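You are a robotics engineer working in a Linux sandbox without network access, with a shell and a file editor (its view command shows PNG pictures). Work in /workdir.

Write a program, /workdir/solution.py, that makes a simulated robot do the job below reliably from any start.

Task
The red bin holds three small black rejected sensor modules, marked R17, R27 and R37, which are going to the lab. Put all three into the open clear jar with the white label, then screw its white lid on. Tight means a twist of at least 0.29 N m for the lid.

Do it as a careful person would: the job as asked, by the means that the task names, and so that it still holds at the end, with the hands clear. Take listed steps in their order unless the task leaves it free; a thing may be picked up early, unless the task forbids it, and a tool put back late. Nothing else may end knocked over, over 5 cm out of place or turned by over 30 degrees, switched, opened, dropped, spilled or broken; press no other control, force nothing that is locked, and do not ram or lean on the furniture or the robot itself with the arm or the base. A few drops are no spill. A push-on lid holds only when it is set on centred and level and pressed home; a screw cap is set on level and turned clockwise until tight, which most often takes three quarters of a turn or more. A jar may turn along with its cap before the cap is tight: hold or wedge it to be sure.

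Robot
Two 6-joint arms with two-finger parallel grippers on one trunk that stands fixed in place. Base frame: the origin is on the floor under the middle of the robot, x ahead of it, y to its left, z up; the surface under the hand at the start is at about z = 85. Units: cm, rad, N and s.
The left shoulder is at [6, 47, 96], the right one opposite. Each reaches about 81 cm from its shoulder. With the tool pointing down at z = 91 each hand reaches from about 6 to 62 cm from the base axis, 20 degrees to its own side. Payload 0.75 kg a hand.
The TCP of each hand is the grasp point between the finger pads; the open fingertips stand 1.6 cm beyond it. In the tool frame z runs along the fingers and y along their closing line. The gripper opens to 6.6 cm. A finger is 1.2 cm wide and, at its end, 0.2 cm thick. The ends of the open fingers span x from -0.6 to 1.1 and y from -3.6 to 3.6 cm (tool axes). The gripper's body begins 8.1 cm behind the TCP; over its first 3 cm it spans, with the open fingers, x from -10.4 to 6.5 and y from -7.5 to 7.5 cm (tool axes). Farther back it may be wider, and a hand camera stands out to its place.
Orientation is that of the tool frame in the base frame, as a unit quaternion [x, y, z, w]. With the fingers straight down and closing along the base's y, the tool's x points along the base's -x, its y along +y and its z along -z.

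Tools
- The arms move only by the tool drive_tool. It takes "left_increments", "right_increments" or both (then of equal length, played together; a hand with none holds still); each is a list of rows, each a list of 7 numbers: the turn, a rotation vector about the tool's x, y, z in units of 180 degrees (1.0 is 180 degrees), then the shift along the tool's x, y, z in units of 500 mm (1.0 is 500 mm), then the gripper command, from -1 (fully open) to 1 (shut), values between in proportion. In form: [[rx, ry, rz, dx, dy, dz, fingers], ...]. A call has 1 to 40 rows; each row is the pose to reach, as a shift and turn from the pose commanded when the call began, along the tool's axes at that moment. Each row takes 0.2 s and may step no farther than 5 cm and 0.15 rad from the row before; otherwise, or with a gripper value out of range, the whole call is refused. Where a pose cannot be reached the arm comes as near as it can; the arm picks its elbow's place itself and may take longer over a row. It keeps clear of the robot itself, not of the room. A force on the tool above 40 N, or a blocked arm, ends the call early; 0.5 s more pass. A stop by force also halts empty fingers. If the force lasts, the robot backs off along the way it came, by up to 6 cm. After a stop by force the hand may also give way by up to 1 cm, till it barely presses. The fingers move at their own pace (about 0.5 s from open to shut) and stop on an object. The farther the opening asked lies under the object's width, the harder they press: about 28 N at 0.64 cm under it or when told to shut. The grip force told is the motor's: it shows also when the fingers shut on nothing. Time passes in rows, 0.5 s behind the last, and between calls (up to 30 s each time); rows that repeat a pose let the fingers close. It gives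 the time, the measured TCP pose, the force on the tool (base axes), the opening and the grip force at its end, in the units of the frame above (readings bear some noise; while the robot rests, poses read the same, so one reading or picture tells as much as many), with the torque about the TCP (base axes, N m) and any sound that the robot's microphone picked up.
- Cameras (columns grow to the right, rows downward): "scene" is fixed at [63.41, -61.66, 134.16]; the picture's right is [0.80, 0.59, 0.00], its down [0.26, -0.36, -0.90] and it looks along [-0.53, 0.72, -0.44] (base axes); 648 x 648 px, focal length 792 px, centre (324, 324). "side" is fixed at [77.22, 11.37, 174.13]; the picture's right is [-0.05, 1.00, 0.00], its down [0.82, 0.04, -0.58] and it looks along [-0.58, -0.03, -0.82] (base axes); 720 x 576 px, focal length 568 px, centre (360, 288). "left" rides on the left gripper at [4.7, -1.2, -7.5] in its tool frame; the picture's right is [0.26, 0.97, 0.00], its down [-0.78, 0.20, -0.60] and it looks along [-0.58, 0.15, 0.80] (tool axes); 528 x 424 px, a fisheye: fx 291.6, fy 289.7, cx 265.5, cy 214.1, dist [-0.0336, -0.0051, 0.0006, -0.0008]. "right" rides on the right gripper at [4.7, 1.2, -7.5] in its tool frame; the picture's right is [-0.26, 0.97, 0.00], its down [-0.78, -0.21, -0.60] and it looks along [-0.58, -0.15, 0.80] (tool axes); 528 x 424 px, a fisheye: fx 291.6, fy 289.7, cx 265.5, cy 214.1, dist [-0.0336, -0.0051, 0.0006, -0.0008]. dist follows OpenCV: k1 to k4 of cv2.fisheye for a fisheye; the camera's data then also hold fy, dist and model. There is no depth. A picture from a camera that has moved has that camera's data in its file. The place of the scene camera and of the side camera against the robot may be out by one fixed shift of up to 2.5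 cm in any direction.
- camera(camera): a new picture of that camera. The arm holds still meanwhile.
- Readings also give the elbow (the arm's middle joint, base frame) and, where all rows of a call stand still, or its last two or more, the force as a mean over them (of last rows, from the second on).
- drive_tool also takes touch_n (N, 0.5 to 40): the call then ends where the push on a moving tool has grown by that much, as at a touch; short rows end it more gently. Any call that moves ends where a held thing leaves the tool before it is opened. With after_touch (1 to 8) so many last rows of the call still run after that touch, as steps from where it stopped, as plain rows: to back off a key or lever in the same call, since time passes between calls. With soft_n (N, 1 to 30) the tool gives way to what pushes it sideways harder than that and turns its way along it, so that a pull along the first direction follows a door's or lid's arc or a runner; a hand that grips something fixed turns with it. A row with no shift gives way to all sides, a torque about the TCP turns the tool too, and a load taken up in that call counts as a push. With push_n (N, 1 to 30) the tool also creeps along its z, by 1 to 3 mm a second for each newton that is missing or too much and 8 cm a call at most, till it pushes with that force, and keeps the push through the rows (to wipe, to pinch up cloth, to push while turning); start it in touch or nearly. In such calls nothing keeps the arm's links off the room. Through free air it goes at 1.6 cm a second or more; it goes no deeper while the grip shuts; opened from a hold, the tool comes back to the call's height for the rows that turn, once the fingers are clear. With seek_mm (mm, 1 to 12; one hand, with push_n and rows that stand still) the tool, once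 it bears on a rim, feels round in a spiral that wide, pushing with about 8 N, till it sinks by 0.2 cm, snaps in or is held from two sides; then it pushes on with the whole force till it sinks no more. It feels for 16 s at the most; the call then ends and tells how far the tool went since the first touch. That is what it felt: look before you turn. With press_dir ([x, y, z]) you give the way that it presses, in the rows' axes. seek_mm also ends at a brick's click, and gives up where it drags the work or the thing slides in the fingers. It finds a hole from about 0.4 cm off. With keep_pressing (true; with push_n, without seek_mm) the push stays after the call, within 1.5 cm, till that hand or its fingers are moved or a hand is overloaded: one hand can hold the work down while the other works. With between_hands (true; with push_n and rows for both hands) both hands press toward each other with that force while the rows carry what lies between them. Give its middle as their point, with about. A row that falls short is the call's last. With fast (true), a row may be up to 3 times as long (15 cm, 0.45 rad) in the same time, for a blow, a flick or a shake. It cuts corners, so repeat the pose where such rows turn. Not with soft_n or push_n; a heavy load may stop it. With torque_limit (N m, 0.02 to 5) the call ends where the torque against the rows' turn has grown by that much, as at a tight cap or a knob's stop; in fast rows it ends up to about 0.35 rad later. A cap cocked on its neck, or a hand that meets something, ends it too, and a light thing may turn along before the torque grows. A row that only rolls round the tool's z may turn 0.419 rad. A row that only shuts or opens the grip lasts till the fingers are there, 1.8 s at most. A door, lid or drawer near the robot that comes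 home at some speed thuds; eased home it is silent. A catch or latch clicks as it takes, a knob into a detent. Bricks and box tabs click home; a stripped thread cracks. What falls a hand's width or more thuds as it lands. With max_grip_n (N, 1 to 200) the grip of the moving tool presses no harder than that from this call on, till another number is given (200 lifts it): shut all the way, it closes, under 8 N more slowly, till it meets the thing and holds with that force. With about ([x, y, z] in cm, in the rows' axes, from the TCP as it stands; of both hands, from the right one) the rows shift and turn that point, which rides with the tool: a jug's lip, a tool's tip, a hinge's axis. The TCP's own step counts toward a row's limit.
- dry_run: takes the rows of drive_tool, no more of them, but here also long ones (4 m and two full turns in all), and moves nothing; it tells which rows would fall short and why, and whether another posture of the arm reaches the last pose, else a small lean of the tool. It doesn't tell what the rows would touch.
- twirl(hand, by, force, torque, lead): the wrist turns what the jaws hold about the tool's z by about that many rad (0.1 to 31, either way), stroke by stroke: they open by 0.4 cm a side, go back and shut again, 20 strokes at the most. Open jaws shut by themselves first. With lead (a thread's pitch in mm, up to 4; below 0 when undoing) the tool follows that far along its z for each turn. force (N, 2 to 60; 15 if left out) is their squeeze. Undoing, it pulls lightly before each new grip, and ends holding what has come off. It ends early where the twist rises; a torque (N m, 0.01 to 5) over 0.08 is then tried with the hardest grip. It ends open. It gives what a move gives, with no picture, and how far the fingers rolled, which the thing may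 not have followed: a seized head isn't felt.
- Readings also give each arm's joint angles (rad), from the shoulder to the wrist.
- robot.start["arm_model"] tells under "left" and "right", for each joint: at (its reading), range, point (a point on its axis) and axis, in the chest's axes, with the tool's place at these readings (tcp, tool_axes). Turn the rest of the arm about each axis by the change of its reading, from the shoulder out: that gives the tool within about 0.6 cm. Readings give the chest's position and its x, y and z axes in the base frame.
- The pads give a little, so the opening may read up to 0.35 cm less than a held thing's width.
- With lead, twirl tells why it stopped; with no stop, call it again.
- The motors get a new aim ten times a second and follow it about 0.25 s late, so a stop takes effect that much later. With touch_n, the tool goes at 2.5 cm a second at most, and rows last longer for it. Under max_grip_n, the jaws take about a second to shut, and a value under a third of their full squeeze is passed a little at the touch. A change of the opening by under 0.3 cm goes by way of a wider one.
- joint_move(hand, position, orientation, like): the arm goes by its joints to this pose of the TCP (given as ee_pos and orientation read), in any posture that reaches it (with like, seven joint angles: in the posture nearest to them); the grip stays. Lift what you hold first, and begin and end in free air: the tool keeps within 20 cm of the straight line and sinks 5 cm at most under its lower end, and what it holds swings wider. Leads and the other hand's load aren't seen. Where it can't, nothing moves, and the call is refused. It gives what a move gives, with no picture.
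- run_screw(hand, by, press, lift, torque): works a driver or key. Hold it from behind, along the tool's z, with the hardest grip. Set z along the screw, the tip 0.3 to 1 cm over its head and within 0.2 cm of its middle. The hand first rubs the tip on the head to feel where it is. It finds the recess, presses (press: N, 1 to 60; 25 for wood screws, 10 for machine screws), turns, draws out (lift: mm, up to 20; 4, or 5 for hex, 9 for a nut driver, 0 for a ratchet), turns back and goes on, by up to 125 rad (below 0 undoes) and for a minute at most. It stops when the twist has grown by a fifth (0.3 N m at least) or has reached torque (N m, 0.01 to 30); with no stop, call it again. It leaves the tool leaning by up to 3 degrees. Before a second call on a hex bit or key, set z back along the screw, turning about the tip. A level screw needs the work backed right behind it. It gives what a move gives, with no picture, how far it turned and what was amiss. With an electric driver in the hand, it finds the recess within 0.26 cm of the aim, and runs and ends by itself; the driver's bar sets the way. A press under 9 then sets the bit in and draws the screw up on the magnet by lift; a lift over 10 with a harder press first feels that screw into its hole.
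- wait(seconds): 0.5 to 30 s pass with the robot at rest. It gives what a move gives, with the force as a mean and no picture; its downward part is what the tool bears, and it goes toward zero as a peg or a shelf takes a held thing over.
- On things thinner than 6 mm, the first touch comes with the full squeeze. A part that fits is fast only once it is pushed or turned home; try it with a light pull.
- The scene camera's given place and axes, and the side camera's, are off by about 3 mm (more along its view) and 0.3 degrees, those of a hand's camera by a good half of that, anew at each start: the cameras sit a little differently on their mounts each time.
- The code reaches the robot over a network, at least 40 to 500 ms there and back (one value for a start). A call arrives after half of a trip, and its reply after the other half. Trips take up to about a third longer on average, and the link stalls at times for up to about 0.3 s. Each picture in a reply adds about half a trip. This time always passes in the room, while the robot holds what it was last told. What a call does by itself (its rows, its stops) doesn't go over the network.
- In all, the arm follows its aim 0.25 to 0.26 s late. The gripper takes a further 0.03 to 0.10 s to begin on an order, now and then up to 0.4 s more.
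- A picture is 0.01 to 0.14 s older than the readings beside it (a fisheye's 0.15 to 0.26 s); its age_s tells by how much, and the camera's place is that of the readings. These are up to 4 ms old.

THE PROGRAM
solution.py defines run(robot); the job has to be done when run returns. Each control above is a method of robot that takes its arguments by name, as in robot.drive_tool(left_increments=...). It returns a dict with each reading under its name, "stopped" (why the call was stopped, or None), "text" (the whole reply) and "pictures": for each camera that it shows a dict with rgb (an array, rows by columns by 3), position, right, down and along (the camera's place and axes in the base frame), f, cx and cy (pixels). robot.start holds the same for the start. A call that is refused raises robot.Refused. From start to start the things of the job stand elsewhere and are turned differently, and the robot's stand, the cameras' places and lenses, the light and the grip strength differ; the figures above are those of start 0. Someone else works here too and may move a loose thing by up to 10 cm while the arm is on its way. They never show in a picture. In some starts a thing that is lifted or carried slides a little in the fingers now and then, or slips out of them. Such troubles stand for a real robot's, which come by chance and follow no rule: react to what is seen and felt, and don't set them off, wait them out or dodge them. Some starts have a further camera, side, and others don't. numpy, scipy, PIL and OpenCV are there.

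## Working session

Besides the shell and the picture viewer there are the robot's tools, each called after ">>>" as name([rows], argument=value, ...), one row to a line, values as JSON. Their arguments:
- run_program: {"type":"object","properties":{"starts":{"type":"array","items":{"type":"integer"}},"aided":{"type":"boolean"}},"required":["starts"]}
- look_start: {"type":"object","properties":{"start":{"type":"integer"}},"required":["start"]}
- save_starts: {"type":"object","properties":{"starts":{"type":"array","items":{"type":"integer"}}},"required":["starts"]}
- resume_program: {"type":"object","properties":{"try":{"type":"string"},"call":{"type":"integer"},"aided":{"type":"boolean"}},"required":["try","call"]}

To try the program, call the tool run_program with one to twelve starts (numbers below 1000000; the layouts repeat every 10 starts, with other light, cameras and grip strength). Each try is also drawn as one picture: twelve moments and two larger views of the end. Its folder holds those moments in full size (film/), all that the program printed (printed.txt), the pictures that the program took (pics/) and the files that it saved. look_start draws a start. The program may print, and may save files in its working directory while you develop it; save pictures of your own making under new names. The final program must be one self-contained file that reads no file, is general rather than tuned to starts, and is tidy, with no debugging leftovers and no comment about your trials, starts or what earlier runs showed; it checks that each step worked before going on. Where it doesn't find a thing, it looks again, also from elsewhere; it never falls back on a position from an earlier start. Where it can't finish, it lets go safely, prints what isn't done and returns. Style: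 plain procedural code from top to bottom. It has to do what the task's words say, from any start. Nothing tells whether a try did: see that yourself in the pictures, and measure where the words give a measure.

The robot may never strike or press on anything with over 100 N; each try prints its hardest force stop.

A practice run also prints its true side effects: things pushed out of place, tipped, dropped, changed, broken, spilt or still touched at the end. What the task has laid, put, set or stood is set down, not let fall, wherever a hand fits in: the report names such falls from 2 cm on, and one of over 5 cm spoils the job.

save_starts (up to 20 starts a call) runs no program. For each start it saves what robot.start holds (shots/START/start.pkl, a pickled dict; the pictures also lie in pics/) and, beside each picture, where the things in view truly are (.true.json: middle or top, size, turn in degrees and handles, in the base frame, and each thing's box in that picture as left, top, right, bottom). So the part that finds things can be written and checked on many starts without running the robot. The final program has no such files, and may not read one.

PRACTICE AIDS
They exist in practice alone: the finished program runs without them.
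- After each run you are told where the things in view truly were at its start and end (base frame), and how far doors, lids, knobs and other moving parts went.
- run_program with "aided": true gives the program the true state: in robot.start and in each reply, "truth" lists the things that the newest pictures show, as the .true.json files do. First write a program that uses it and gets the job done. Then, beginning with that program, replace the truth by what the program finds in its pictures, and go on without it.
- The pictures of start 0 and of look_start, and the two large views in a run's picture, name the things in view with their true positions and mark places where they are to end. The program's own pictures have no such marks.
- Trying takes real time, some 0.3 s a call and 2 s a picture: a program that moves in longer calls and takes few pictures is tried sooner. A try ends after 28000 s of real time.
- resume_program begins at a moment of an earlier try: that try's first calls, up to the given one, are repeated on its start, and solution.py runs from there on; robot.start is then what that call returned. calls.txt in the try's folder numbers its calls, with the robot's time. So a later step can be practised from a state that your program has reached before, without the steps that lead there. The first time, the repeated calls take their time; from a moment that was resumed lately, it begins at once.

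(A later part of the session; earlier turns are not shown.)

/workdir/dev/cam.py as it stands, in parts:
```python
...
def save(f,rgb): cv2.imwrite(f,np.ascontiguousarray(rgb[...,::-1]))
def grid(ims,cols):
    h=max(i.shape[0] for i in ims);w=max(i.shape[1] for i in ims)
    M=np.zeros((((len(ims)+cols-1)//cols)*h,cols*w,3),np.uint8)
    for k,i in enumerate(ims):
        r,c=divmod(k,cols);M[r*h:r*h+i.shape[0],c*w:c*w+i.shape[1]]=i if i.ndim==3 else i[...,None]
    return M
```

```bash
cd /workdir; cat dev/cam.py; cat dev/ba.py; cat dev/exp7.py
```

```text
import numpy as np, cv2, pickle, json, glob
from scipy.spatial.transform import Rotation as Rot
class Cam:
    def __init__(s,p):
        s.rgb=p['rgb']; s.p=np.array(p['position'],float)
        R=np.stack([p['right'],p['down'],p['along']],1).astype(float)
        U,_,V=np.linalg.svd(R); s.R=U@V
        s.f=np.array([p['f'],p.get('fy',p['f'])]); s.c=np.array([p['cx'],p['cy']]); s.k=np.array(p['dist']) if 'dist' in p else None
    def moved(s,w,t):
        import copy
        c=copy.copy(s); c.R=Rot.from_rotvec(w).as_matrix()@s.R; c.p=s.p+t; return c
    def proj(s,X):
        Y=(np.asarray(X,float)-s.p)@s.R
        if s.k is None: return Y[...,:2]/np.maximum(Y[...,2:],1e-3)*s.f+s.c
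        r=np.hypot(Y[...,0],Y[...,1])+1e-12; th=np.arctan2(r,Y[...,2]); t2=th*th; k=s.k
        d=th*(1+t2*(k[0]+t2*(k[1]+t2*(k[2]+t2*k[3]))))
        return Y[...,:2]*(d/r)[...,None]*s.f+s.c
    def ray(s,uv):
        m=(np.asarray(uv,float)-s.c)/s.f
        if s.k is None: Y=np.concatenate([m,np.ones_like(m[...,:1])],-1); Y/=np.linalg.norm(Y,axis=-1,keepdims=True)
        else:
            d=np.linalg.norm(m,axis=-1)+1e-12; th=d.copy(); k=s.k
            for i in range(8):
                t2=th*th; th=d/(1+t2*(k[0]+t2*(k[1]+t2*(k[2]+t2*k[3]))))
            Y=np.concatenate([m*(np.sin(th)/d)[...,None],np.cos(th)[...,None]],-1)
        return Y@s.R.T
    def hit(s,uv,z):
        d=s.ray(uv); return s.p+d*((z-s.p[2])/d[...,2])[...,None]
    def ortho(s,z,x0,x1,y0,y1,res):
        xs=np.arange(x0,x1,1/res); ys=np.arange(y0,y1,1/res)
        X=np.stack(np.broadcast_arrays(xs[:,None],ys[None,:],z),-1)
        uv=s.proj(X).astype(np.float32)
        return cv2.remap(np.ascontiguousarray(s.rgb),uv[...,0],uv[...,1],cv2.INTER_LINEAR)
def save(f,rgb): cv2.imwrite(f,np.ascontiguousarray(rgb[...,::-1]))
def grid(ims,cols):
    h=max(i.shape[0] for i in ims);w=max(i.shape[1] for i in ims)
    M=np.zeros((((len(ims)+cols-1)//cols)*h,cols*w,3),np.uint8)
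    for k,i in enumerate(ims):
        r,c=divmod(k,cols);M[r*h:r*h+i.shape[0],c*w:c*w+i.shape[1]]=i if i.ndim==3 else i[...,None]
    return M
from cam import *
from scipy.optimize import least_squares
from scipy.sparse import lil_matrix
RES=6; X0,X1,Y0,Y1=18,88,-62,50
def finger_mask(c):
    if c.k is None:
        g=cv2.blur(c.rgb.max(2),(9,9)); m=(g<70).astype(np.uint8)
        return cv2.dilate(cv2.morphologyEx(m,cv2.MORPH_OPEN,np.ones((15,15),np.uint8)),np.ones((15,15),np.uint8))
    g=cv2.blur(c.rgb.max(2),(3,3)); m=(g<75).astype(np.uint8)
    m=cv2.morphologyEx(m,cv2.MORPH_OPEN,np.ones((7,7),np.uint8))
    n,lab=cv2.connectedComponents(m)
    keep=set(lab[:,0])|set(lab[:,-1])|set(lab[-1]); keep.discard(0)
    return cv2.dilate(np.isin(lab,list(keep)).astype(np.uint8),np.ones((11,11),np.uint8))
def prep(c):
    xs=np.arange(X0,X1,1/RES); ys=np.arange(Y0,Y1,1/RES)
    X=np.stack(np.broadcast_arrays(xs[:,None],ys[None,:],85.),-1)
    uv=c.proj(X).astype(np.float32)
    g=cv2.remap(c.rgb[...,1].astype(np.float32),uv[...,0],uv[...,1],cv2.INTER_CUBIC)
    ok=cv2.remap(1-finger_mask(c),uv[...,0],uv[...,1],cv2.INTER_NEAREST)
    d=X-c.p; r=np.linalg.norm(d,axis=-1); ok=ok&(c.f[0]/r*np.abs(d[...,2])/r>2.0)
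    g=np.log(np.maximum(g,0)+20); g=cv2.GaussianBlur(g,(0,0),1.0)-cv2.GaussianBlur(g,(0,0),5)
    return g,cv2.erode(ok.astype(np.uint8),np.ones((17,17),np.uint8))
def w(px): return np.array([X0+px[1]/RES,Y0+px[0]/RES,85.])
def match(cams,search):
    P=[prep(c) for c in cams]; obs=[]; pts=[]; h=9; S=int(search*RES)
    for i,(g,ok) in enumerate(P):
        cs=cv2.goodFeaturesToTrack(g,60,0.003,12,mask=ok,blockSize=7)
        if cs is None: continue
        for (u,v) in cs[:,0].astype(int):
            if min(u,v)<h+S or v>=g.shape[0]-h-S or u>=g.shape[1]-h-S: continue
            t=g[v-h:v+h+1,u-h:u+h+1]; tr=[]
            for j,(g2,ok2) in enumerate(P):
                if j==i or not ok2[v,u]: continue
                r=cv2.matchTemplate(g2[v-h-S:v+h+S+1,u-h-S:u+h+S+1],t,cv2.TM_CCOEFF_NORMED)
                _,m,_,(a,b)=cv2.minMaxLoc(r)
                if m<0.8 or min(a,b)==0 or max(a,b)==2*S or not ok2[v+b-S,u+a-S]: continue
                r2=r.copy(); r2[max(0,b-4):b+5,max(0,a-4):a+5]=0
                if r2.max()>m-0.1: continue
                da=0.5*(r[b,a-1]-r[b,a+1])/(r[b,a-1]+r[b,a+1]-2*m); db=0.5*(r[b-1,a]-r[b+1,a])/(r[b-1,a]+r[b+1,a]-2*m)
                tr.append((j,cams[j].proj(w((u+a+da-S,v+b+db-S)))))
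            if len(tr)>=1:
                k=len(pts); pts.append(w((u,v)))
                obs.append((i,k,*cams[i].proj(w((u,v))))); obs+=[(j,k,*uv) for j,uv in tr]
    return np.array(pts),np.array(obs)
def solve(c0,cams,pts,obs,anch):
    n=len(cams); ci=obs[:,0].astype(int); pi=obs[:,1].astype(int)
    rays=np.zeros((len(obs),3))
    for i,c in enumerate(c0): rays[ci==i]=c.ray(obs[ci==i,2:])@c.R
    x=np.array([np.r_[Rot.from_matrix(c.R@a.R.T).as_rotvec(),c.p-a.p] for c,a in zip(cams,c0)])
    R0=np.array([c.R for c in c0]);p0=np.array([c.p for c in c0]); f=np.array([c.f[0] for c in c0])
    sg=np.array([[.005]*3+[2]*3 if c.k is None else [.1]*3+[3]*3 for c in c0])
    X=pts.copy()
    for i,uv,A in anch:
        X=np.vstack([X,A]); ci=np.r_[ci,i]; pi=np.r_[pi,len(X)-1]; rays=np.vstack([rays,c0[i].ray(np.array(uv,float))@c0[i].R])
    na=len(anch); A0=X[len(X)-na:].copy()
    R=Rot.from_rotvec(x[:,:3]).as_matrix()@R0; p=p0+x[:,3:]
    for it in range(25):
        d=X[pi]-p[ci]; r=np.linalg.norm(d,axis=1); u=d/r[:,None]; m=np.einsum('nij,nj->ni',R[ci],rays)
        e=(u-m)*f[ci,None]; en=np.linalg.norm(e,axis=1); sc=max(0.7,8*0.7**it); wt=1/(1+(en/sc)**2)/0.5**2
        wt[len(obs):]=4
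        JX=(np.eye(3)-u[:,:,None]*u[:,None,:])*(f[ci]/r)[:,None,None]
        K=np.zeros((len(m),3,3));K[:,0,1]=-m[:,2];K[:,0,2]=m[:,1];K[:,1,2]=-m[:,0];K=(K-K.transpose(0,2,1))*f[ci,None,None]
        Jc=np.concatenate([K,-JX],2)
        U=np.zeros((n,6,6));gc=np.zeros((n,6));V=np.zeros((len(X),3,3));gx=np.zeros((len(X),3));W=np.zeros((len(X),n,6,3))
        np.add.at(U,ci,np.einsum('n,nki,nkj->nij',wt,Jc,Jc));np.add.at(gc,ci,np.einsum('n,nki,nk->ni',wt,Jc,e))
        np.add.at(V,pi,np.einsum('n,nki,nkj->nij',wt,JX,JX));np.add.at(gx,pi,np.einsum('n,nki,nk->ni',wt,JX,e))
        np.add.at(W,(pi,ci),np.einsum('n,nki,nkj->nij',wt,Jc,JX))
        x=np.c_[Rot.from_matrix(R@R0.transpose(0,2,1)).as_rotvec(),p-p0]
        U+=np.eye(6)/sg[:,None,:]**2; gc+=x/sg**2
        dz=X[:,2]-85; s=max(0.1,1*0.8**it); wz=1/s**2/(1+(dz/s)**2)**2+0.05; wz[len(X)-na:]=0
        V[:,2,2]+=wz; gx[:,2]+=wz*dz; V+=np.eye(3)*1e-3
        if na: V[-na:]+=np.eye(3)*1e4; gx[-na:]+=1e4*(X[-na:]-A0)
        Vi=np.linalg.inv(V); W=W.reshape(len(X),n*6,3); WV=W@Vi
        from scipy.linalg import block_diag
        H=block_diag(*U)-np.einsum('nik,njk->ij',WV,W,optimize=True); g=gc.ravel()-np.einsum('nik,nk->i',WV,gx)
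        dc=-np.linalg.solve(H,g); X-=np.einsum('nij,nj->ni',Vi,gx+np.einsum('nik,i->nk',W,dc)); dc=dc.reshape(n,6)
        R=Rot.from_rotvec(dc[:,:3]).as_matrix()@R; p=p+dc[:,3:]
    x=np.c_[Rot.from_matrix(R@R0.transpose(0,2,1)).as_rotvec(),p-p0]
    return [c.moved(a[:3],a[3:]) for c,a in zip(c0,x)],np.bincount(ci[en<1.5],minlength=n),X
def anchors(s,cn,i):
    out=[]
    for t in json.load(open(f'/workdir/shots/{s}/pics/000_{cn}.true.json'))['things']:
        b=t.get('box')
        if b and t['name'] in('sensor module','rejected sensor module','lid') and b[0]>0 and b[1]>0 and b[3]<570 and cn=='side': out.append((i,((b[0]+b[2]-1)/2,(b[1]+b[3]-1)/2),np.array(t['centre'])+[0,0,.04]))
    return out
def localise(s,pics):
    s0=pickle.load(open(f'/workdir/shots/{s}/start.pkl','rb'))
    c0=[Cam(s0['pictures']['side']),Cam(s0['pictures']['scene'])]+[Cam(p) for p in pics]; cams=c0
    for search in (4,2,1):
        pts,obs=match(cams,search); cams,cnt,X=solve(c0,cams,pts,obs,anchors(s,'side',0))
    return c0,cams,cnt
def report(s,L):
    L=[l for l in L if l['cam'] in('left','right')]
    c0,cams,cnt=localise(s,[l['reply']['pictures'][l['cam']] for l in L])
    for i in (0,1): print('fixed',cnt[i],np.round(cams[i].p-c0[i].p,2),np.round(np.degrees(Rot.from_matrix(cams[i].R@c0[i].R.T).as_rotvec()),2))
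    for l,a,c,k in zip(L,c0[2:],cams[2:],cnt[2:]):
        h=l['cam']; p=np.array(l['last'][h+'_ee_pos']); R=Rot.from_quat(l['last'][h+'_orientation']).as_matrix()
        D=c.R@a.R.T; tcp=c.p+D@(p-a.p); wv=np.degrees(Rot.from_matrix(D).as_rotvec())
        l['dp']=tcp-p; l['dw']=wv; l['true']=c; l['cnt']=k
        print(h[0],k,np.round(p,0),'dp',np.round(tcp-p,2),'dw',np.round(wv,2),'tool',np.round(R.T@wv,2),np.round(np.delete(l['last'][h+'_joint angles'],2),2))
    return L
if __name__=='__main__':
    import sys
    np.set_printoptions(suppress=True,linewidth=200)
    L=report(int(sys.argv[1].split('start')[1].strip('/')),pickle.load(open(sys.argv[1]+'/log.pkl','rb')))
    pickle.dump(L,open(sys.argv[1]+'/loc.pkl','wb'))
def dry(a,p,R):
    p0,R0,_=forward(a,joints(a)+a.slack); q,_=inverse(a,np.array(p,float),R,joints(a)); p1,R1,_=forward(a,q)
    w=rotvec(R0.T@R1); d=R0.T@(p1-p0)
    return world.robot.dry_run(**{a.name+'_increments':[[*map(float,w/np.pi),*map(float,d/50),a.grip]]})['text']
def run(robot):
    L,Rt=devsetup(robot,9); N=('nozzle tip jar','lid')
    J=np.array(truth(robot.start,'nozzle tip jar')[0]['centre']); C=np.array(truth(robot.start,'lid')[0]['centre'])
    swing(L,[22,25,108],aim(-55))
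    R=aim(20)
    swing(Rt,[C[0],C[1],95],R); move(Rt,[C[0],C[1],89],R,tol=.1); pic('right')
    move(Rt,[C[0],C[1],86.1],R,step=.5,contact=True); z=pose(Rt)[0][2]
    move(Rt,[C[0],C[1],z+.25],R,tol=.1);pic('right')
    fingers(Rt,0); show(N); pic('right')
    move(Rt,[C[0],C[1],99],R); show(N); pic('right')
    # left holds
    hd=heading(L,J); RL=aim(hd,76); z=RL[:,2]; G=np.array([J[0],J[1],90.4])-0.3*z; u=np.array([z[0],z[1],0])/np.hypot(*z[:2])
    swing(L,G-9*u+[0,0,6],RL,seed(L,G,76)); move(L,G-7*u,RL,tol=.15); pic('left'); move(L,G-3.5*u,RL,tol=.15); pic('left'); move(L,G,RL,step=.7,tol=.1); pic('left'); show(N)
    fingers(L,0); show(N); pic('left'); pic('scene'); pic('side'); print(joints(L))
    R=aim(hd)
    swing(Rt,[C[0],C[1],99],R)
    move(Rt,[J[0],J[1],97.5],R); move(Rt,[J[0],J[1],96.5],R,tol=.1); show(N); pic('right'); pic('left'); pic('scene')
    for roll in range(-150,91,15): print(roll,dry(Rt,[J[0],J[1],94.2],aim(hd,0,roll))[:200])
    dump()
```

```bash
cd /workdir; python -c "
import json
d=json.load(open('shots/9/pics/000_side.true.json'))
print({k:v for k,v in d.items() if k!='things'})
for t in d['things']: print(t)
" | cut -c1-420 | head -60; cat runs/008_start9/printed.txt | head -60; cat dev/a6.py; cat dev/fitq.py
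```

```text
{'time_s': 0.0}
{'name': 'rejected sensor module', 'centre': [45.5, 17.6, 85.7], 'size': [1.5, 2.6, 0.9], 'yaw': -90.0, 'tilt': 0, 'foot_top_z': [85.3, 86.2], 'box': [552, 443, 578, 466]}
{'name': 'nozzle tip jar', 'centre': [34.4, -3.6, 89.4], 'size': [5.6, 5.6, 8.8], 'yaw': -60.0, 'tilt': 0, 'foot_top_z': [85.0, 93.8], 'box': [304, 357, 360, 452]}
{'name': 'rejected sensor module', 'centre': [45.6, 13.6, 85.7], 'size': [1.5, 2.6, 0.9], 'yaw': -90.0, 'tilt': 0, 'foot_top_z': [85.3, 86.2], 'box': [517, 453, 543, 477]}
{'name': 'rejected sensor module', 'centre': [45.7, 9.6, 85.7], 'size': [1.5, 2.6, 0.9], 'yaw': -90.0, 'tilt': 0, 'foot_top_z': [85.3, 86.2], 'box': [482, 464, 507, 489]}
{'name': 'lid', 'centre': [40.0, -19.0, 85.7], 'size': [5.2, 5.2, 1.5], 'yaw': -90.0, 'tilt': 0, 'foot_top_z': [85.0, 86.5], 'box': [167, 484, 225, 539]}
{'name': 'red reject bin', 'centre': [45.6, 13.0, 87.5], 'size': [18.5, 8.4, 5.0], 'yaw': -90.0, 'tilt': 0, 'foot_top_z': [85.0, 90.0], 'box': [424, 385, 641, 528]}
{'name': 'hex key', 'centre': [57.6, -11.0, 85.2], 'size': [9.5, 3.6, 0.4], 'yaw': -70.0, 'tilt': 0, 'foot_top_z': [85.0, 85.4], 'handles': [[55.8, -10.7, 85.2]]}
swing left t=10 [ 22  25 108] err [ 0.04  0.01 -0.03] ang [ 0.06  0.05 -0.04] 
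swing right t=18 [ 40. -19.  95.] err [-0.02  0.23 -0.11] ang [-0.07 -0.   -0.07] 
move right t=22 [ 40. -19.  89.] err [ 0.1  -0.07  0.05] [-0.06 -0.09  0.05] ang [-0.18  0.13  0.34] w 6.6 
move right t=25 [ 40.  -19.   86.1] err [0.09 0.03 0.41] ang [ 0.19 -0.31 -0.4 ] w 6.6 
move right t=30 [ 40.   -19.    86.76] err [-0.02 -0.05 -0.17] [ 0.01  0.08 -0.17] [-0.04 -0.05 -0.  ] ang [-0.17  0.21  0.14] w 6.6 
fingers right 4.91 33.2  []
   TRUTH noz[34.4, -3.6, 89.4]/-60/0 lid[40.1, -19.6, 85.8]/-90/0
move right t=35 [ 40. -19.  99.] err [-0.14 -0.03 -0.02] ang [ 0.15  0.18 -0.4 ] w 4.91 
   TRUTH noz[34.4, -3.6, 89.4]/-60/0 lid[39.9, -19.6, 98.1]/-90/1
swing left t=49 [29.85  4.5  96.47] err [-0.17 -0.11 -0.15] ang [0.09 0.41 0.01] 
move left t=51 [30.83  2.76 90.47] err [0.08 0.1  0.09] ang [ 0.07 -0.13  0.02] w 6.58 
move left t=55 [32.54 -0.29 90.47] err [ 0.08 -0.16 -0.16] [-0.01  0.   -0.07] ang [0.09 0.06 0.01] w 6.58 
move left t=65 [34.26 -3.35 90.47] err [0.02 0.11 0.29] [-0.14 -0.12 -0.11] [ 0.19  0.06 -0.06] [-0.09 -0.05 -0.12] [0.02 0.   0.21] ang [-0.4  -0.13  0.07] w 6.58 
   TRUTH noz[35.7, -4.2, 89.4]/-44/0 lid[39.9, -19.6, 98.3]/-90/1
fingers left 5.32 33.3  []
   TRUTH noz[36.0, -4.0, 89.4]/-42/0 lid[39.9, -19.6, 98.3]/-90/1
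[ 1.03  0.53  1.92  0.03 -0.64  0.04]
swing right t=72 [ 40. -19.  99.] err [-0.1   0.13  0.12] ang [-0.11  0.1   7.39] stopped in row 16 (right hand): the held thing left the tool; the commanded pose is now the measured one
move right t=74 [34.4 -3.6 97.5] err [-0.02  0.01 -0.31] ang [-0.1   0.45  0.18] w 0.0 
move right t=83 [34.4 -3.6 96.5] err [ 0.06 -0.03 -0.3 ] [-0.14  0.05 -0.42] [ 0.    0.11 -0.1 ] [ 0.   -0.17  0.21] [0.03 0.01 0.51] ang [ 0.5  -0.09 -0.23] w 0.0 
   TRUTH noz[36.0, -4.0, 89.5]/-43/0
-150 every row is in reach
-135 every row is in reach
-120 every row is in reach
-105 every row is in reach
-90 every row is in reach
-75 every row is in reach
-60 every row is in reach
-45 every row is in reach
-30 every row is in reach
-15 every row is in reach
0 every row is in reach
15 every row is in reach
30 every row is in reach
45 every row is in reach
60 every row is in reach
75 every row is in reach
90 every row is in reach
from cam import *
from scipy.optimize import least_squares
def circ(c,r,z,n=90):
    a=np.linspace(0,2*np.pi,n); return np.c_[c[0]+r*np.cos(a),c[1]+r*np.sin(a),np.full(n,z)]
def corners(t):
    s=np.array(t['size'])/2; R=Rot.from_euler('z',t['yaw'],degrees=True).as_matrix()
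    return np.array([[i,j,k] for i in(-1,1) for j in(-1,1) for k in(-1,1)])*s@R.T+t['centre']
def fixcam(s,cn):
    d=pickle.load(open(f'../shots/{s}/start.pkl','rb')); c=Cam(d['pictures'][cn]); H,W=c.rgb.shape[:2]
    T=[t for t in json.load(open(f'../shots/{s}/pics/000_{cn}.true.json'))['things']]
    def res(x):
        k=c.moved(x[:3],x[3:]); out=[]
        for t in T:
            b=t.get('box')
            if not b: continue
            if 'module' in t['name'] and 'tray' not in t['name']: P=corners(t)
            elif t['name']=='lid': P=np.vstack([circ(t['centre'],2.6,85),circ(t['centre'],2.6,86.5)])
            elif 'jar' in t['name']: P=np.vstack([circ(t['centre'],2.55,85),circ(t['centre'],2.8,85.6),circ(t['centre'],2.8,91),circ(t['centre'],2.35,93.8)])
            else: continue
            uv=k.proj(P); e=np.r_[uv.min(0),uv.max(0)]-(np.array(b)-.5)
            out+=list(e[[b[0]>0,b[1]>0,b[2]<W,b[3]<H]])
        return np.r_[out,x[:3]/.005,x[3:]/2]
    x=least_squares(res,np.zeros(6),loss='soft_l1').x
    return c.moved(x[:3],x[3:]),T
def zoom(c,P,curves,half,Z):
    u,v=np.round(c.proj(P)).astype(int); im=cv2.copyMakeBorder(c.rgb,200,200,200,200,0)[v+200-half:v+200+half,u+200-half:u+200+half]
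    im=cv2.resize(im,(Z,Z),interpolation=cv2.INTER_CUBIC); k=Z/2/half
    for C in curves:
        for p in (c.proj(C)-[u-half,v-half]+.5)*k-.5: cv2.circle(im,(int(p[0]),int(p[1])),1,(0,255,0),-1)
    return im
if __name__=='__main__':
  ims=[]
  for s,cn in ((6,'scene'),(5,'scene'),(7,'side')):
    c,T=fixcam(s,cn); J=[t for t in T if 'jar' in t['name']][0]['centre']
    ims.append(zoom(c,J,[circ(J,2.35,93.8,40),circ(J,2.4,92.3,40),circ(J,2.8,91,40),circ(J,2.8,85.6,40)],75,600))
  def seg(a,b): return np.linspace(a,b,12)
  for s,cn in ((2,'scene'),(9,'side'),(8,'side')):
    c,T=fixcam(s,cn); B=np.array([t for t in T if 'bin' in t['name']][0]['centre'])*[1,1,0]+[0,0,85]
    cv=[]
    for sg in(-1,1):
        cv+=[seg([sg*4.2,9.25,5],[sg*4.2,-5,5]),seg([sg*3.9,-5,5],[sg*3.9,-9.25,2.5]),seg([sg*3.7,9.05,.3],[sg*3.7,-8,.3])]
    cv+=[seg([-4.2,9.25,5],[4.2,9.25,5]),seg([-3.9,-9.25,2.5],[3.9,-9.25,2.5])]
    ims.append(zoom(c,B+[0,0,2],[x+B for x in cv],110,600))
  save('m1.png',grid(ims,3))
from cam import *
import sys
np.set_printoptions(suppress=True,linewidth=200,precision=2)
def fk(m,q):
    R=np.eye(3);t=np.zeros(3);ax=[];pt=[]
    for j in range(7):
        if j==2: continue
        a=np.array(m['axis'][j]);a/=np.linalg.norm(a);p=np.array(m['point'][j])+[0,0,96]
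        ax.append(R@a);pt.append(R@p+t)
        Q=Rot.from_rotvec(a*(q[j]-m['at'][j])).as_matrix(); t=R@(p-Q@p)+t; R=R@Q
    return np.array(ax),np.array(pt),R@(np.array(m['tcp'])+[0,0,96])+t
if __name__=='__main__':
  for s in (1,3,5,6,8,9):
    L=pickle.load(open(f'../runs/003_start{s}/loc.pkl','rb')); s0=pickle.load(open(f'../shots/{s}/start.pkl','rb'))
    for h in('right','left'):
        A=[];b=[];LL=[l for l in L if l['cam']==h and l['cnt']>40]
        for l in LL:
            ax,pt,tcp=fk(s0['arm_model'][h],l['last'][h+'_joint angles'])
            A.append(np.c_[np.vstack([ax.T,np.radians(np.cross(ax,tcp-pt)).T]),np.vstack([np.zeros((3,3)),np.eye(3)])]); b.append(np.r_[l['dw'],l['dp']])
        A=np.vstack(A);b=np.concatenate(b); x=np.linalg.lstsq(np.vstack([A,np.diag([.05]*6+[1.5]*3)]),np.r_[b,np.zeros(9)],rcond=None)[0]; r=(b-A@x).reshape(-1,6)
        print(s,h,len(LL),'dq',x[:6],x[6:],'rms',np.sqrt((r**2).mean(0)),'| vertical dw',LL[0]['dw'],'dp',LL[0]['dp'])
```

View /workdir/start0/pics/000_scene.png

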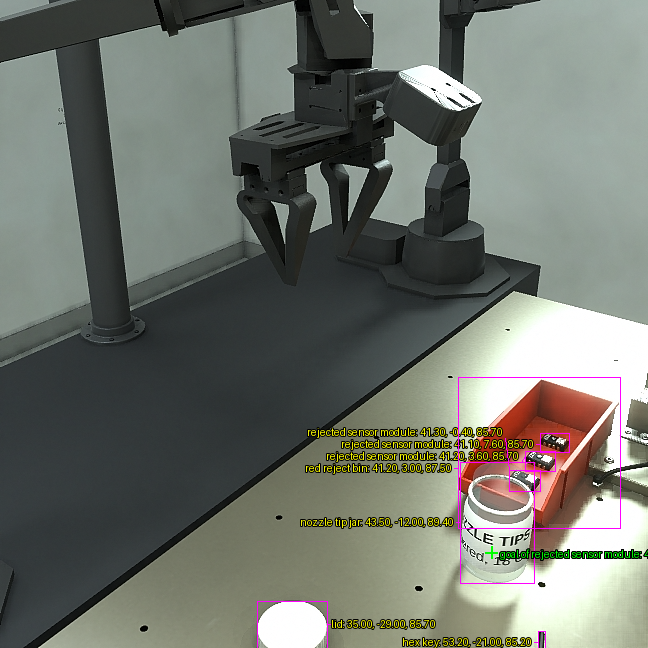

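```bash
cd /workdir; cat > dev/c1.py <<'EOF'
from cam import *
from a6 import circ
import sys
L=pickle.load(open('../runs/008_start9/log.pkl','rb'))
ims=[]
for l in L:
    if l['cam'] in('left','right'): ims.append(l['reply']['pictures'][l['cam']]['rgb'])
save('m1.png',grid(ims[:9],3))
EOF
cd dev; python c1.py
```

```text
(no output)
```

View /workdir/dev/m1.png

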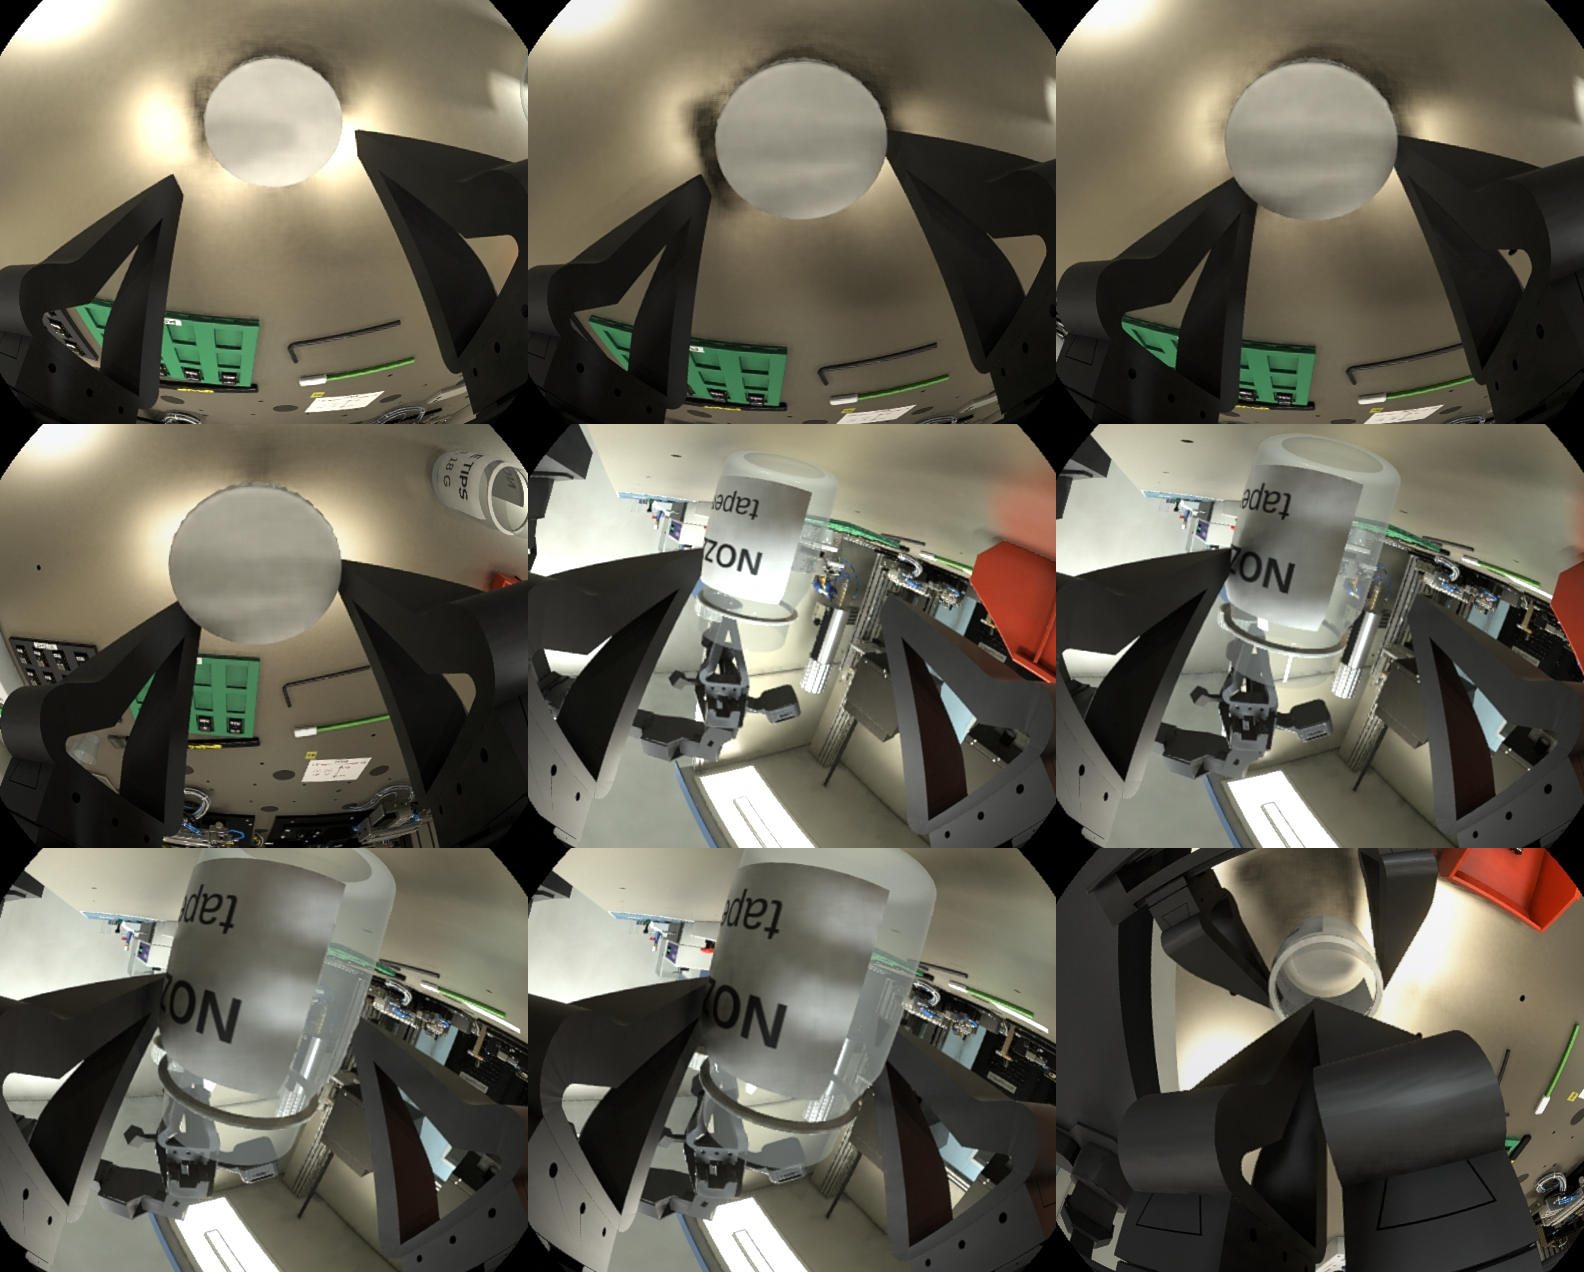

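```bash
cd /workdir; python -c "
import pickle,numpy as np
s=pickle.load(open('shots/9/start.pkl','rb'))
for k,p in s['pictures'].items(): print(k,{a:b for a,b in p.items() if a!='rgb'})
print(s['arm_model']['left'])
print([ (k,v) for k,v in s.items() if k.startswith('chest')])
for i in range(20):
    s=pickle.load(open(f'shots/{i}/start.pkl','rb')); print(i,list(s['pictures']),s['left_ee_pos'],s['right_ee_pos'],s['chest position'])
L=pickle.load(open('runs/003_start9/log.pkl','rb'))
for l in L: print(l['cam'],l['last'].get(l['cam']+'_ee_pos'),l['last'].get(l['cam']+'_joint angles'))
"
```

```text
scene {'position': array([ 22.28, -73.81, 127.94]), 'right': array([ 0.9958, -0.0921,  0.    ]), 'down': array([-0.0264, -0.2856, -0.958 ]), 'along': array([ 0.0882,  0.9539, -0.2868]), 'f': 890.2, 'cx': 324.0, 'cy': 324.0, 'age_s': 0.087}
right {'position': array([ 22.18,  -9.78, 119.98]), 'right': array([ 0.2557,  0.9667, -0.0116]), 'down': array([ 0.7792, -0.199 ,  0.5943]), 'along': array([ 0.5722, -0.1611, -0.8041]), 'f': 291.6, 'cx': 265.5, 'cy': 214.1, 'fy': 289.7, 'dist': array([-0.0336, -0.0051,  0.0006, -0.0008]), 'model': 'fisheye', 'age_s': 0.206}
left {'position': array([ 21.19,  11.9 , 119.97]), 'right': array([-0.2535,  0.9673,  0.0111]), 'down': array([0.7796, 0.1975, 0.5943]), 'along': array([ 0.5727,  0.1593, -0.8042]), 'f': 291.6, 'cx': 265.5, 'cy': 214.1, 'fy': 289.7, 'dist': array([-0.0336, -0.0051,  0.0006, -0.0008]), 'model': 'fisheye', 'age_s': 0.17}
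side {'position': array([ 87.44, -18.6 , 150.13]), 'right': array([0.3264, 0.9452, 0.    ]), 'down': array([ 0.5859, -0.2024, -0.7847]), 'along': array([-0.7417,  0.2561, -0.6199]), 'f': 791.3, 'cx': 360.0, 'cy': 288.0, 'age_s': 0.092}
{'at': [1.03987, 0.15167, 0.0, 1.16152, -0.00017, 1.84045, 1.03742], 'range': [[-3.05433, 3.05433], [-1.81514, 1.22173], [0.0, 0.0], [0.03491, 3.10669], [-3.05433, 3.05433], [-1.8326, 2.19911], [-3.05433, 3.05433]], 'point': [[6.0, 47.0, -4.8], [6.0, 47.0, 0.0], [6.0, 47.0, 0.0], [11.28, 38.02, 28.76], [21.07, 21.34, 33.85], [25.96, 13.0, 36.4], [25.9, 13.11, 25.93]], 'axis': [[0.0, 0.0, -1.0], [0.8624, 0.5063, 0.0], [0.0, 0.0, 0.0], [0.8624, 0.5063, 0.0], [-0.4896, 0.8339, -0.2548], [0.8623, 0.5064, 0.0002], [0.0059, -0.0106, 0.9999]], 'slides': [False, False, False, False, False, False, False], 'tcp': [25.85, 13.21, 16.43], 'tool_axes': [[-1.0, 0.0017, 0.0051], [0.0017, 0.9999, 0.0105], [-0.0051, 0.0106, -0.9999]]}
[('chest position', [0.0, -0.01, 95.99]), ('chest axes', [[1.0, -0.0002, 0.0], [0.0002, 1.0, 0.0], [0.0, 0.0, 1.0]])]
0 ['scene', 'right', 'left', 'side'] [39.65, 47.1, 112.0] [29.98, -18.89, 112.49] [-0.01, -0.03, 96.0]
1 ['scene', 'right', 'left', 'side'] [28.73, 4.85, 112.59] [32.19, -26.73, 112.62] [0.01, -0.01, 95.99]
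2 ['scene', 'right', 'left', 'side'] [28.3, 6.54, 112.39] [30.69, -17.72, 112.52] [0.0, -0.0, 95.99]
3 ['scene', 'right', 'left', 'side'] [27.56, 9.2, 112.37] [26.89, -10.89, 114.53] [-0.0, 0.0, 96.01]
4 ['scene', 'right', 'left', 'side'] [27.84, 8.34, 112.36] [26.03, -12.83, 114.58] [-0.0, -0.01, 96.0]
5 ['scene', 'right', 'left', 'side'] [27.93, 8.07, 112.35] [31.1, -17.07, 112.5] [-0.01, -0.0, 95.99]
6 ['scene', 'right', 'left', 'side'] [26.76, 11.32, 112.44] [27.12, -10.24, 112.4] [-0.01, 0.0, 96.01]
7 ['scene', 'right', 'left', 'side'] [27.01, 10.55, 112.37] [26.03, -12.81, 112.39] [0.0, 0.01, 96.0]
8 ['scene', 'right', 'left', 'side'] [26.89, 10.94, 112.45] [26.2, -12.39, 112.45] [-0.01, 0.0, 96.0]
9 ['scene', 'right', 'left', 'side'] [25.87, 13.21, 112.42] [26.81, -11.04, 112.46] [0.0, -0.01, 95.99]
10 ['scene', 'right', 'left', 'side'] [28.45, 5.94, 112.38] [30.48, -18.06, 112.49] [-0.01, 0.01, 96.0]
11 ['scene', 'right', 'left', 'side'] [30.04, 47.02, 115.75] [28.51, -21.1, 114.94] [0.01, -0.01, 96.02]
12 ['scene', 'right', 'left', 'side'] [28.61, 5.02, 112.33] [28.78, -20.71, 114.96] [-0.0, 0.01, 96.0]
13 ['scene', 'right', 'left', 'side'] [27.91, 8.13, 112.3] [26.72, -11.22, 112.36] [-0.01, -0.0, 96.02]
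14 ['scene', 'right', 'left', 'side'] [27.19, 10.22, 112.4] [26.44, -11.9, 112.41] [0.01, -0.0, 96.01]
15 ['scene', 'right', 'left', 'side'] [28.69, 4.77, 112.32] [30.32, -18.33, 115.13] [-0.0, -0.0, 96.0]
16 ['scene', 'right', 'left', 'side'] [25.8, 13.39, 115.56] [27.63, -8.87, 112.36] [0.01, 0.0, 96.0]
17 ['scene', 'right', 'left', 'side'] [26.51, 11.85, 112.39] [26.82, -11.14, 112.41] [-0.0, -0.0, 95.98]
18 ['scene', 'right', 'left', 'side'] [27.97, 7.86, 112.36] [30.79, -17.51, 112.48] [0.03, 0.0, 96.0]
19 ['scene', 'right', 'left', 'side'] [26.39, 12.14, 112.46] [27.46, -9.27, 112.41] [-0.02, -0.01, 96.02]
right [38.23, -24.98, 104.46] [0.597, 0.115, 0.0, 1.477, 0.007, 1.566, 0.072]
right [39.66, -15.36, 106.83] [0.756, 0.361, 0.0, 1.047, -0.002, 1.712, 0.061]
right [34.37, -2.84, 106.27] [1.002, 0.826, 0.0, 0.251, -0.005, 2.065, 0.017]
right [34.01, -2.43, 106.07] [1.012, 0.831, 0.0, 0.248, -0.005, 2.063, 0.257]
right [33.69, -2.03, 106.04] [1.021, 0.843, 0.0, 0.222, -0.003, 2.066, -0.08]
right [35.96, -9.55, 108.37] [0.901, 0.147, 0.0, 1.356, -0.012, 1.241, 0.019]
right [31.95, -22.04, 100.32] [0.749, -0.389, 0.0, 2.361, 0.087, 0.375, -0.093]
right [30.9, -20.89, 101.41] [0.787, -0.449, 0.0, 2.503, 0.621, 0.068, -0.639]
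right [27.7, -25.46, 110.56] [0.745, -0.017, 0.0, 1.459, 0.059, 1.934, 0.227]
left [34.74, 15.13, 108.46] [0.836, 0.251, 0.0, 1.155, 0.0, 1.73, 0.133]
left [42.11, 14.23, 101.92] [0.737, 0.471, 0.0, 1.037, 0.002, 1.639, 0.733]
left [42.27, 6.0, 102.0] [0.897, 0.532, 0.0, 0.955, -0.141, 1.431, 0.569]
left [33.2, 0.85, 105.44] [1.045, 0.833, 0.0, 0.267, -0.021, 2.011, 0.075]
left [32.99, 0.71, 105.13] [1.049, 0.831, 0.0, 0.283, -0.019, 2.004, 0.232]
left [35.05, -3.23, 102.47] [1.066, 0.461, 0.0, 1.114, -0.063, 1.08, 0.124]
left [29.89, 5.0, 102.69] [1.056, -0.049, 0.0, 2.039, -0.03, 0.185, 0.035]
left [29.92, 5.13, 103.59] [1.054, -0.054, 0.0, 2.22, 0.017, -0.297, -0.016]
left [27.68, 15.25, 110.33] [0.96, 0.281, 0.0, 1.072, 0.024, 2.037, 0.094]
```

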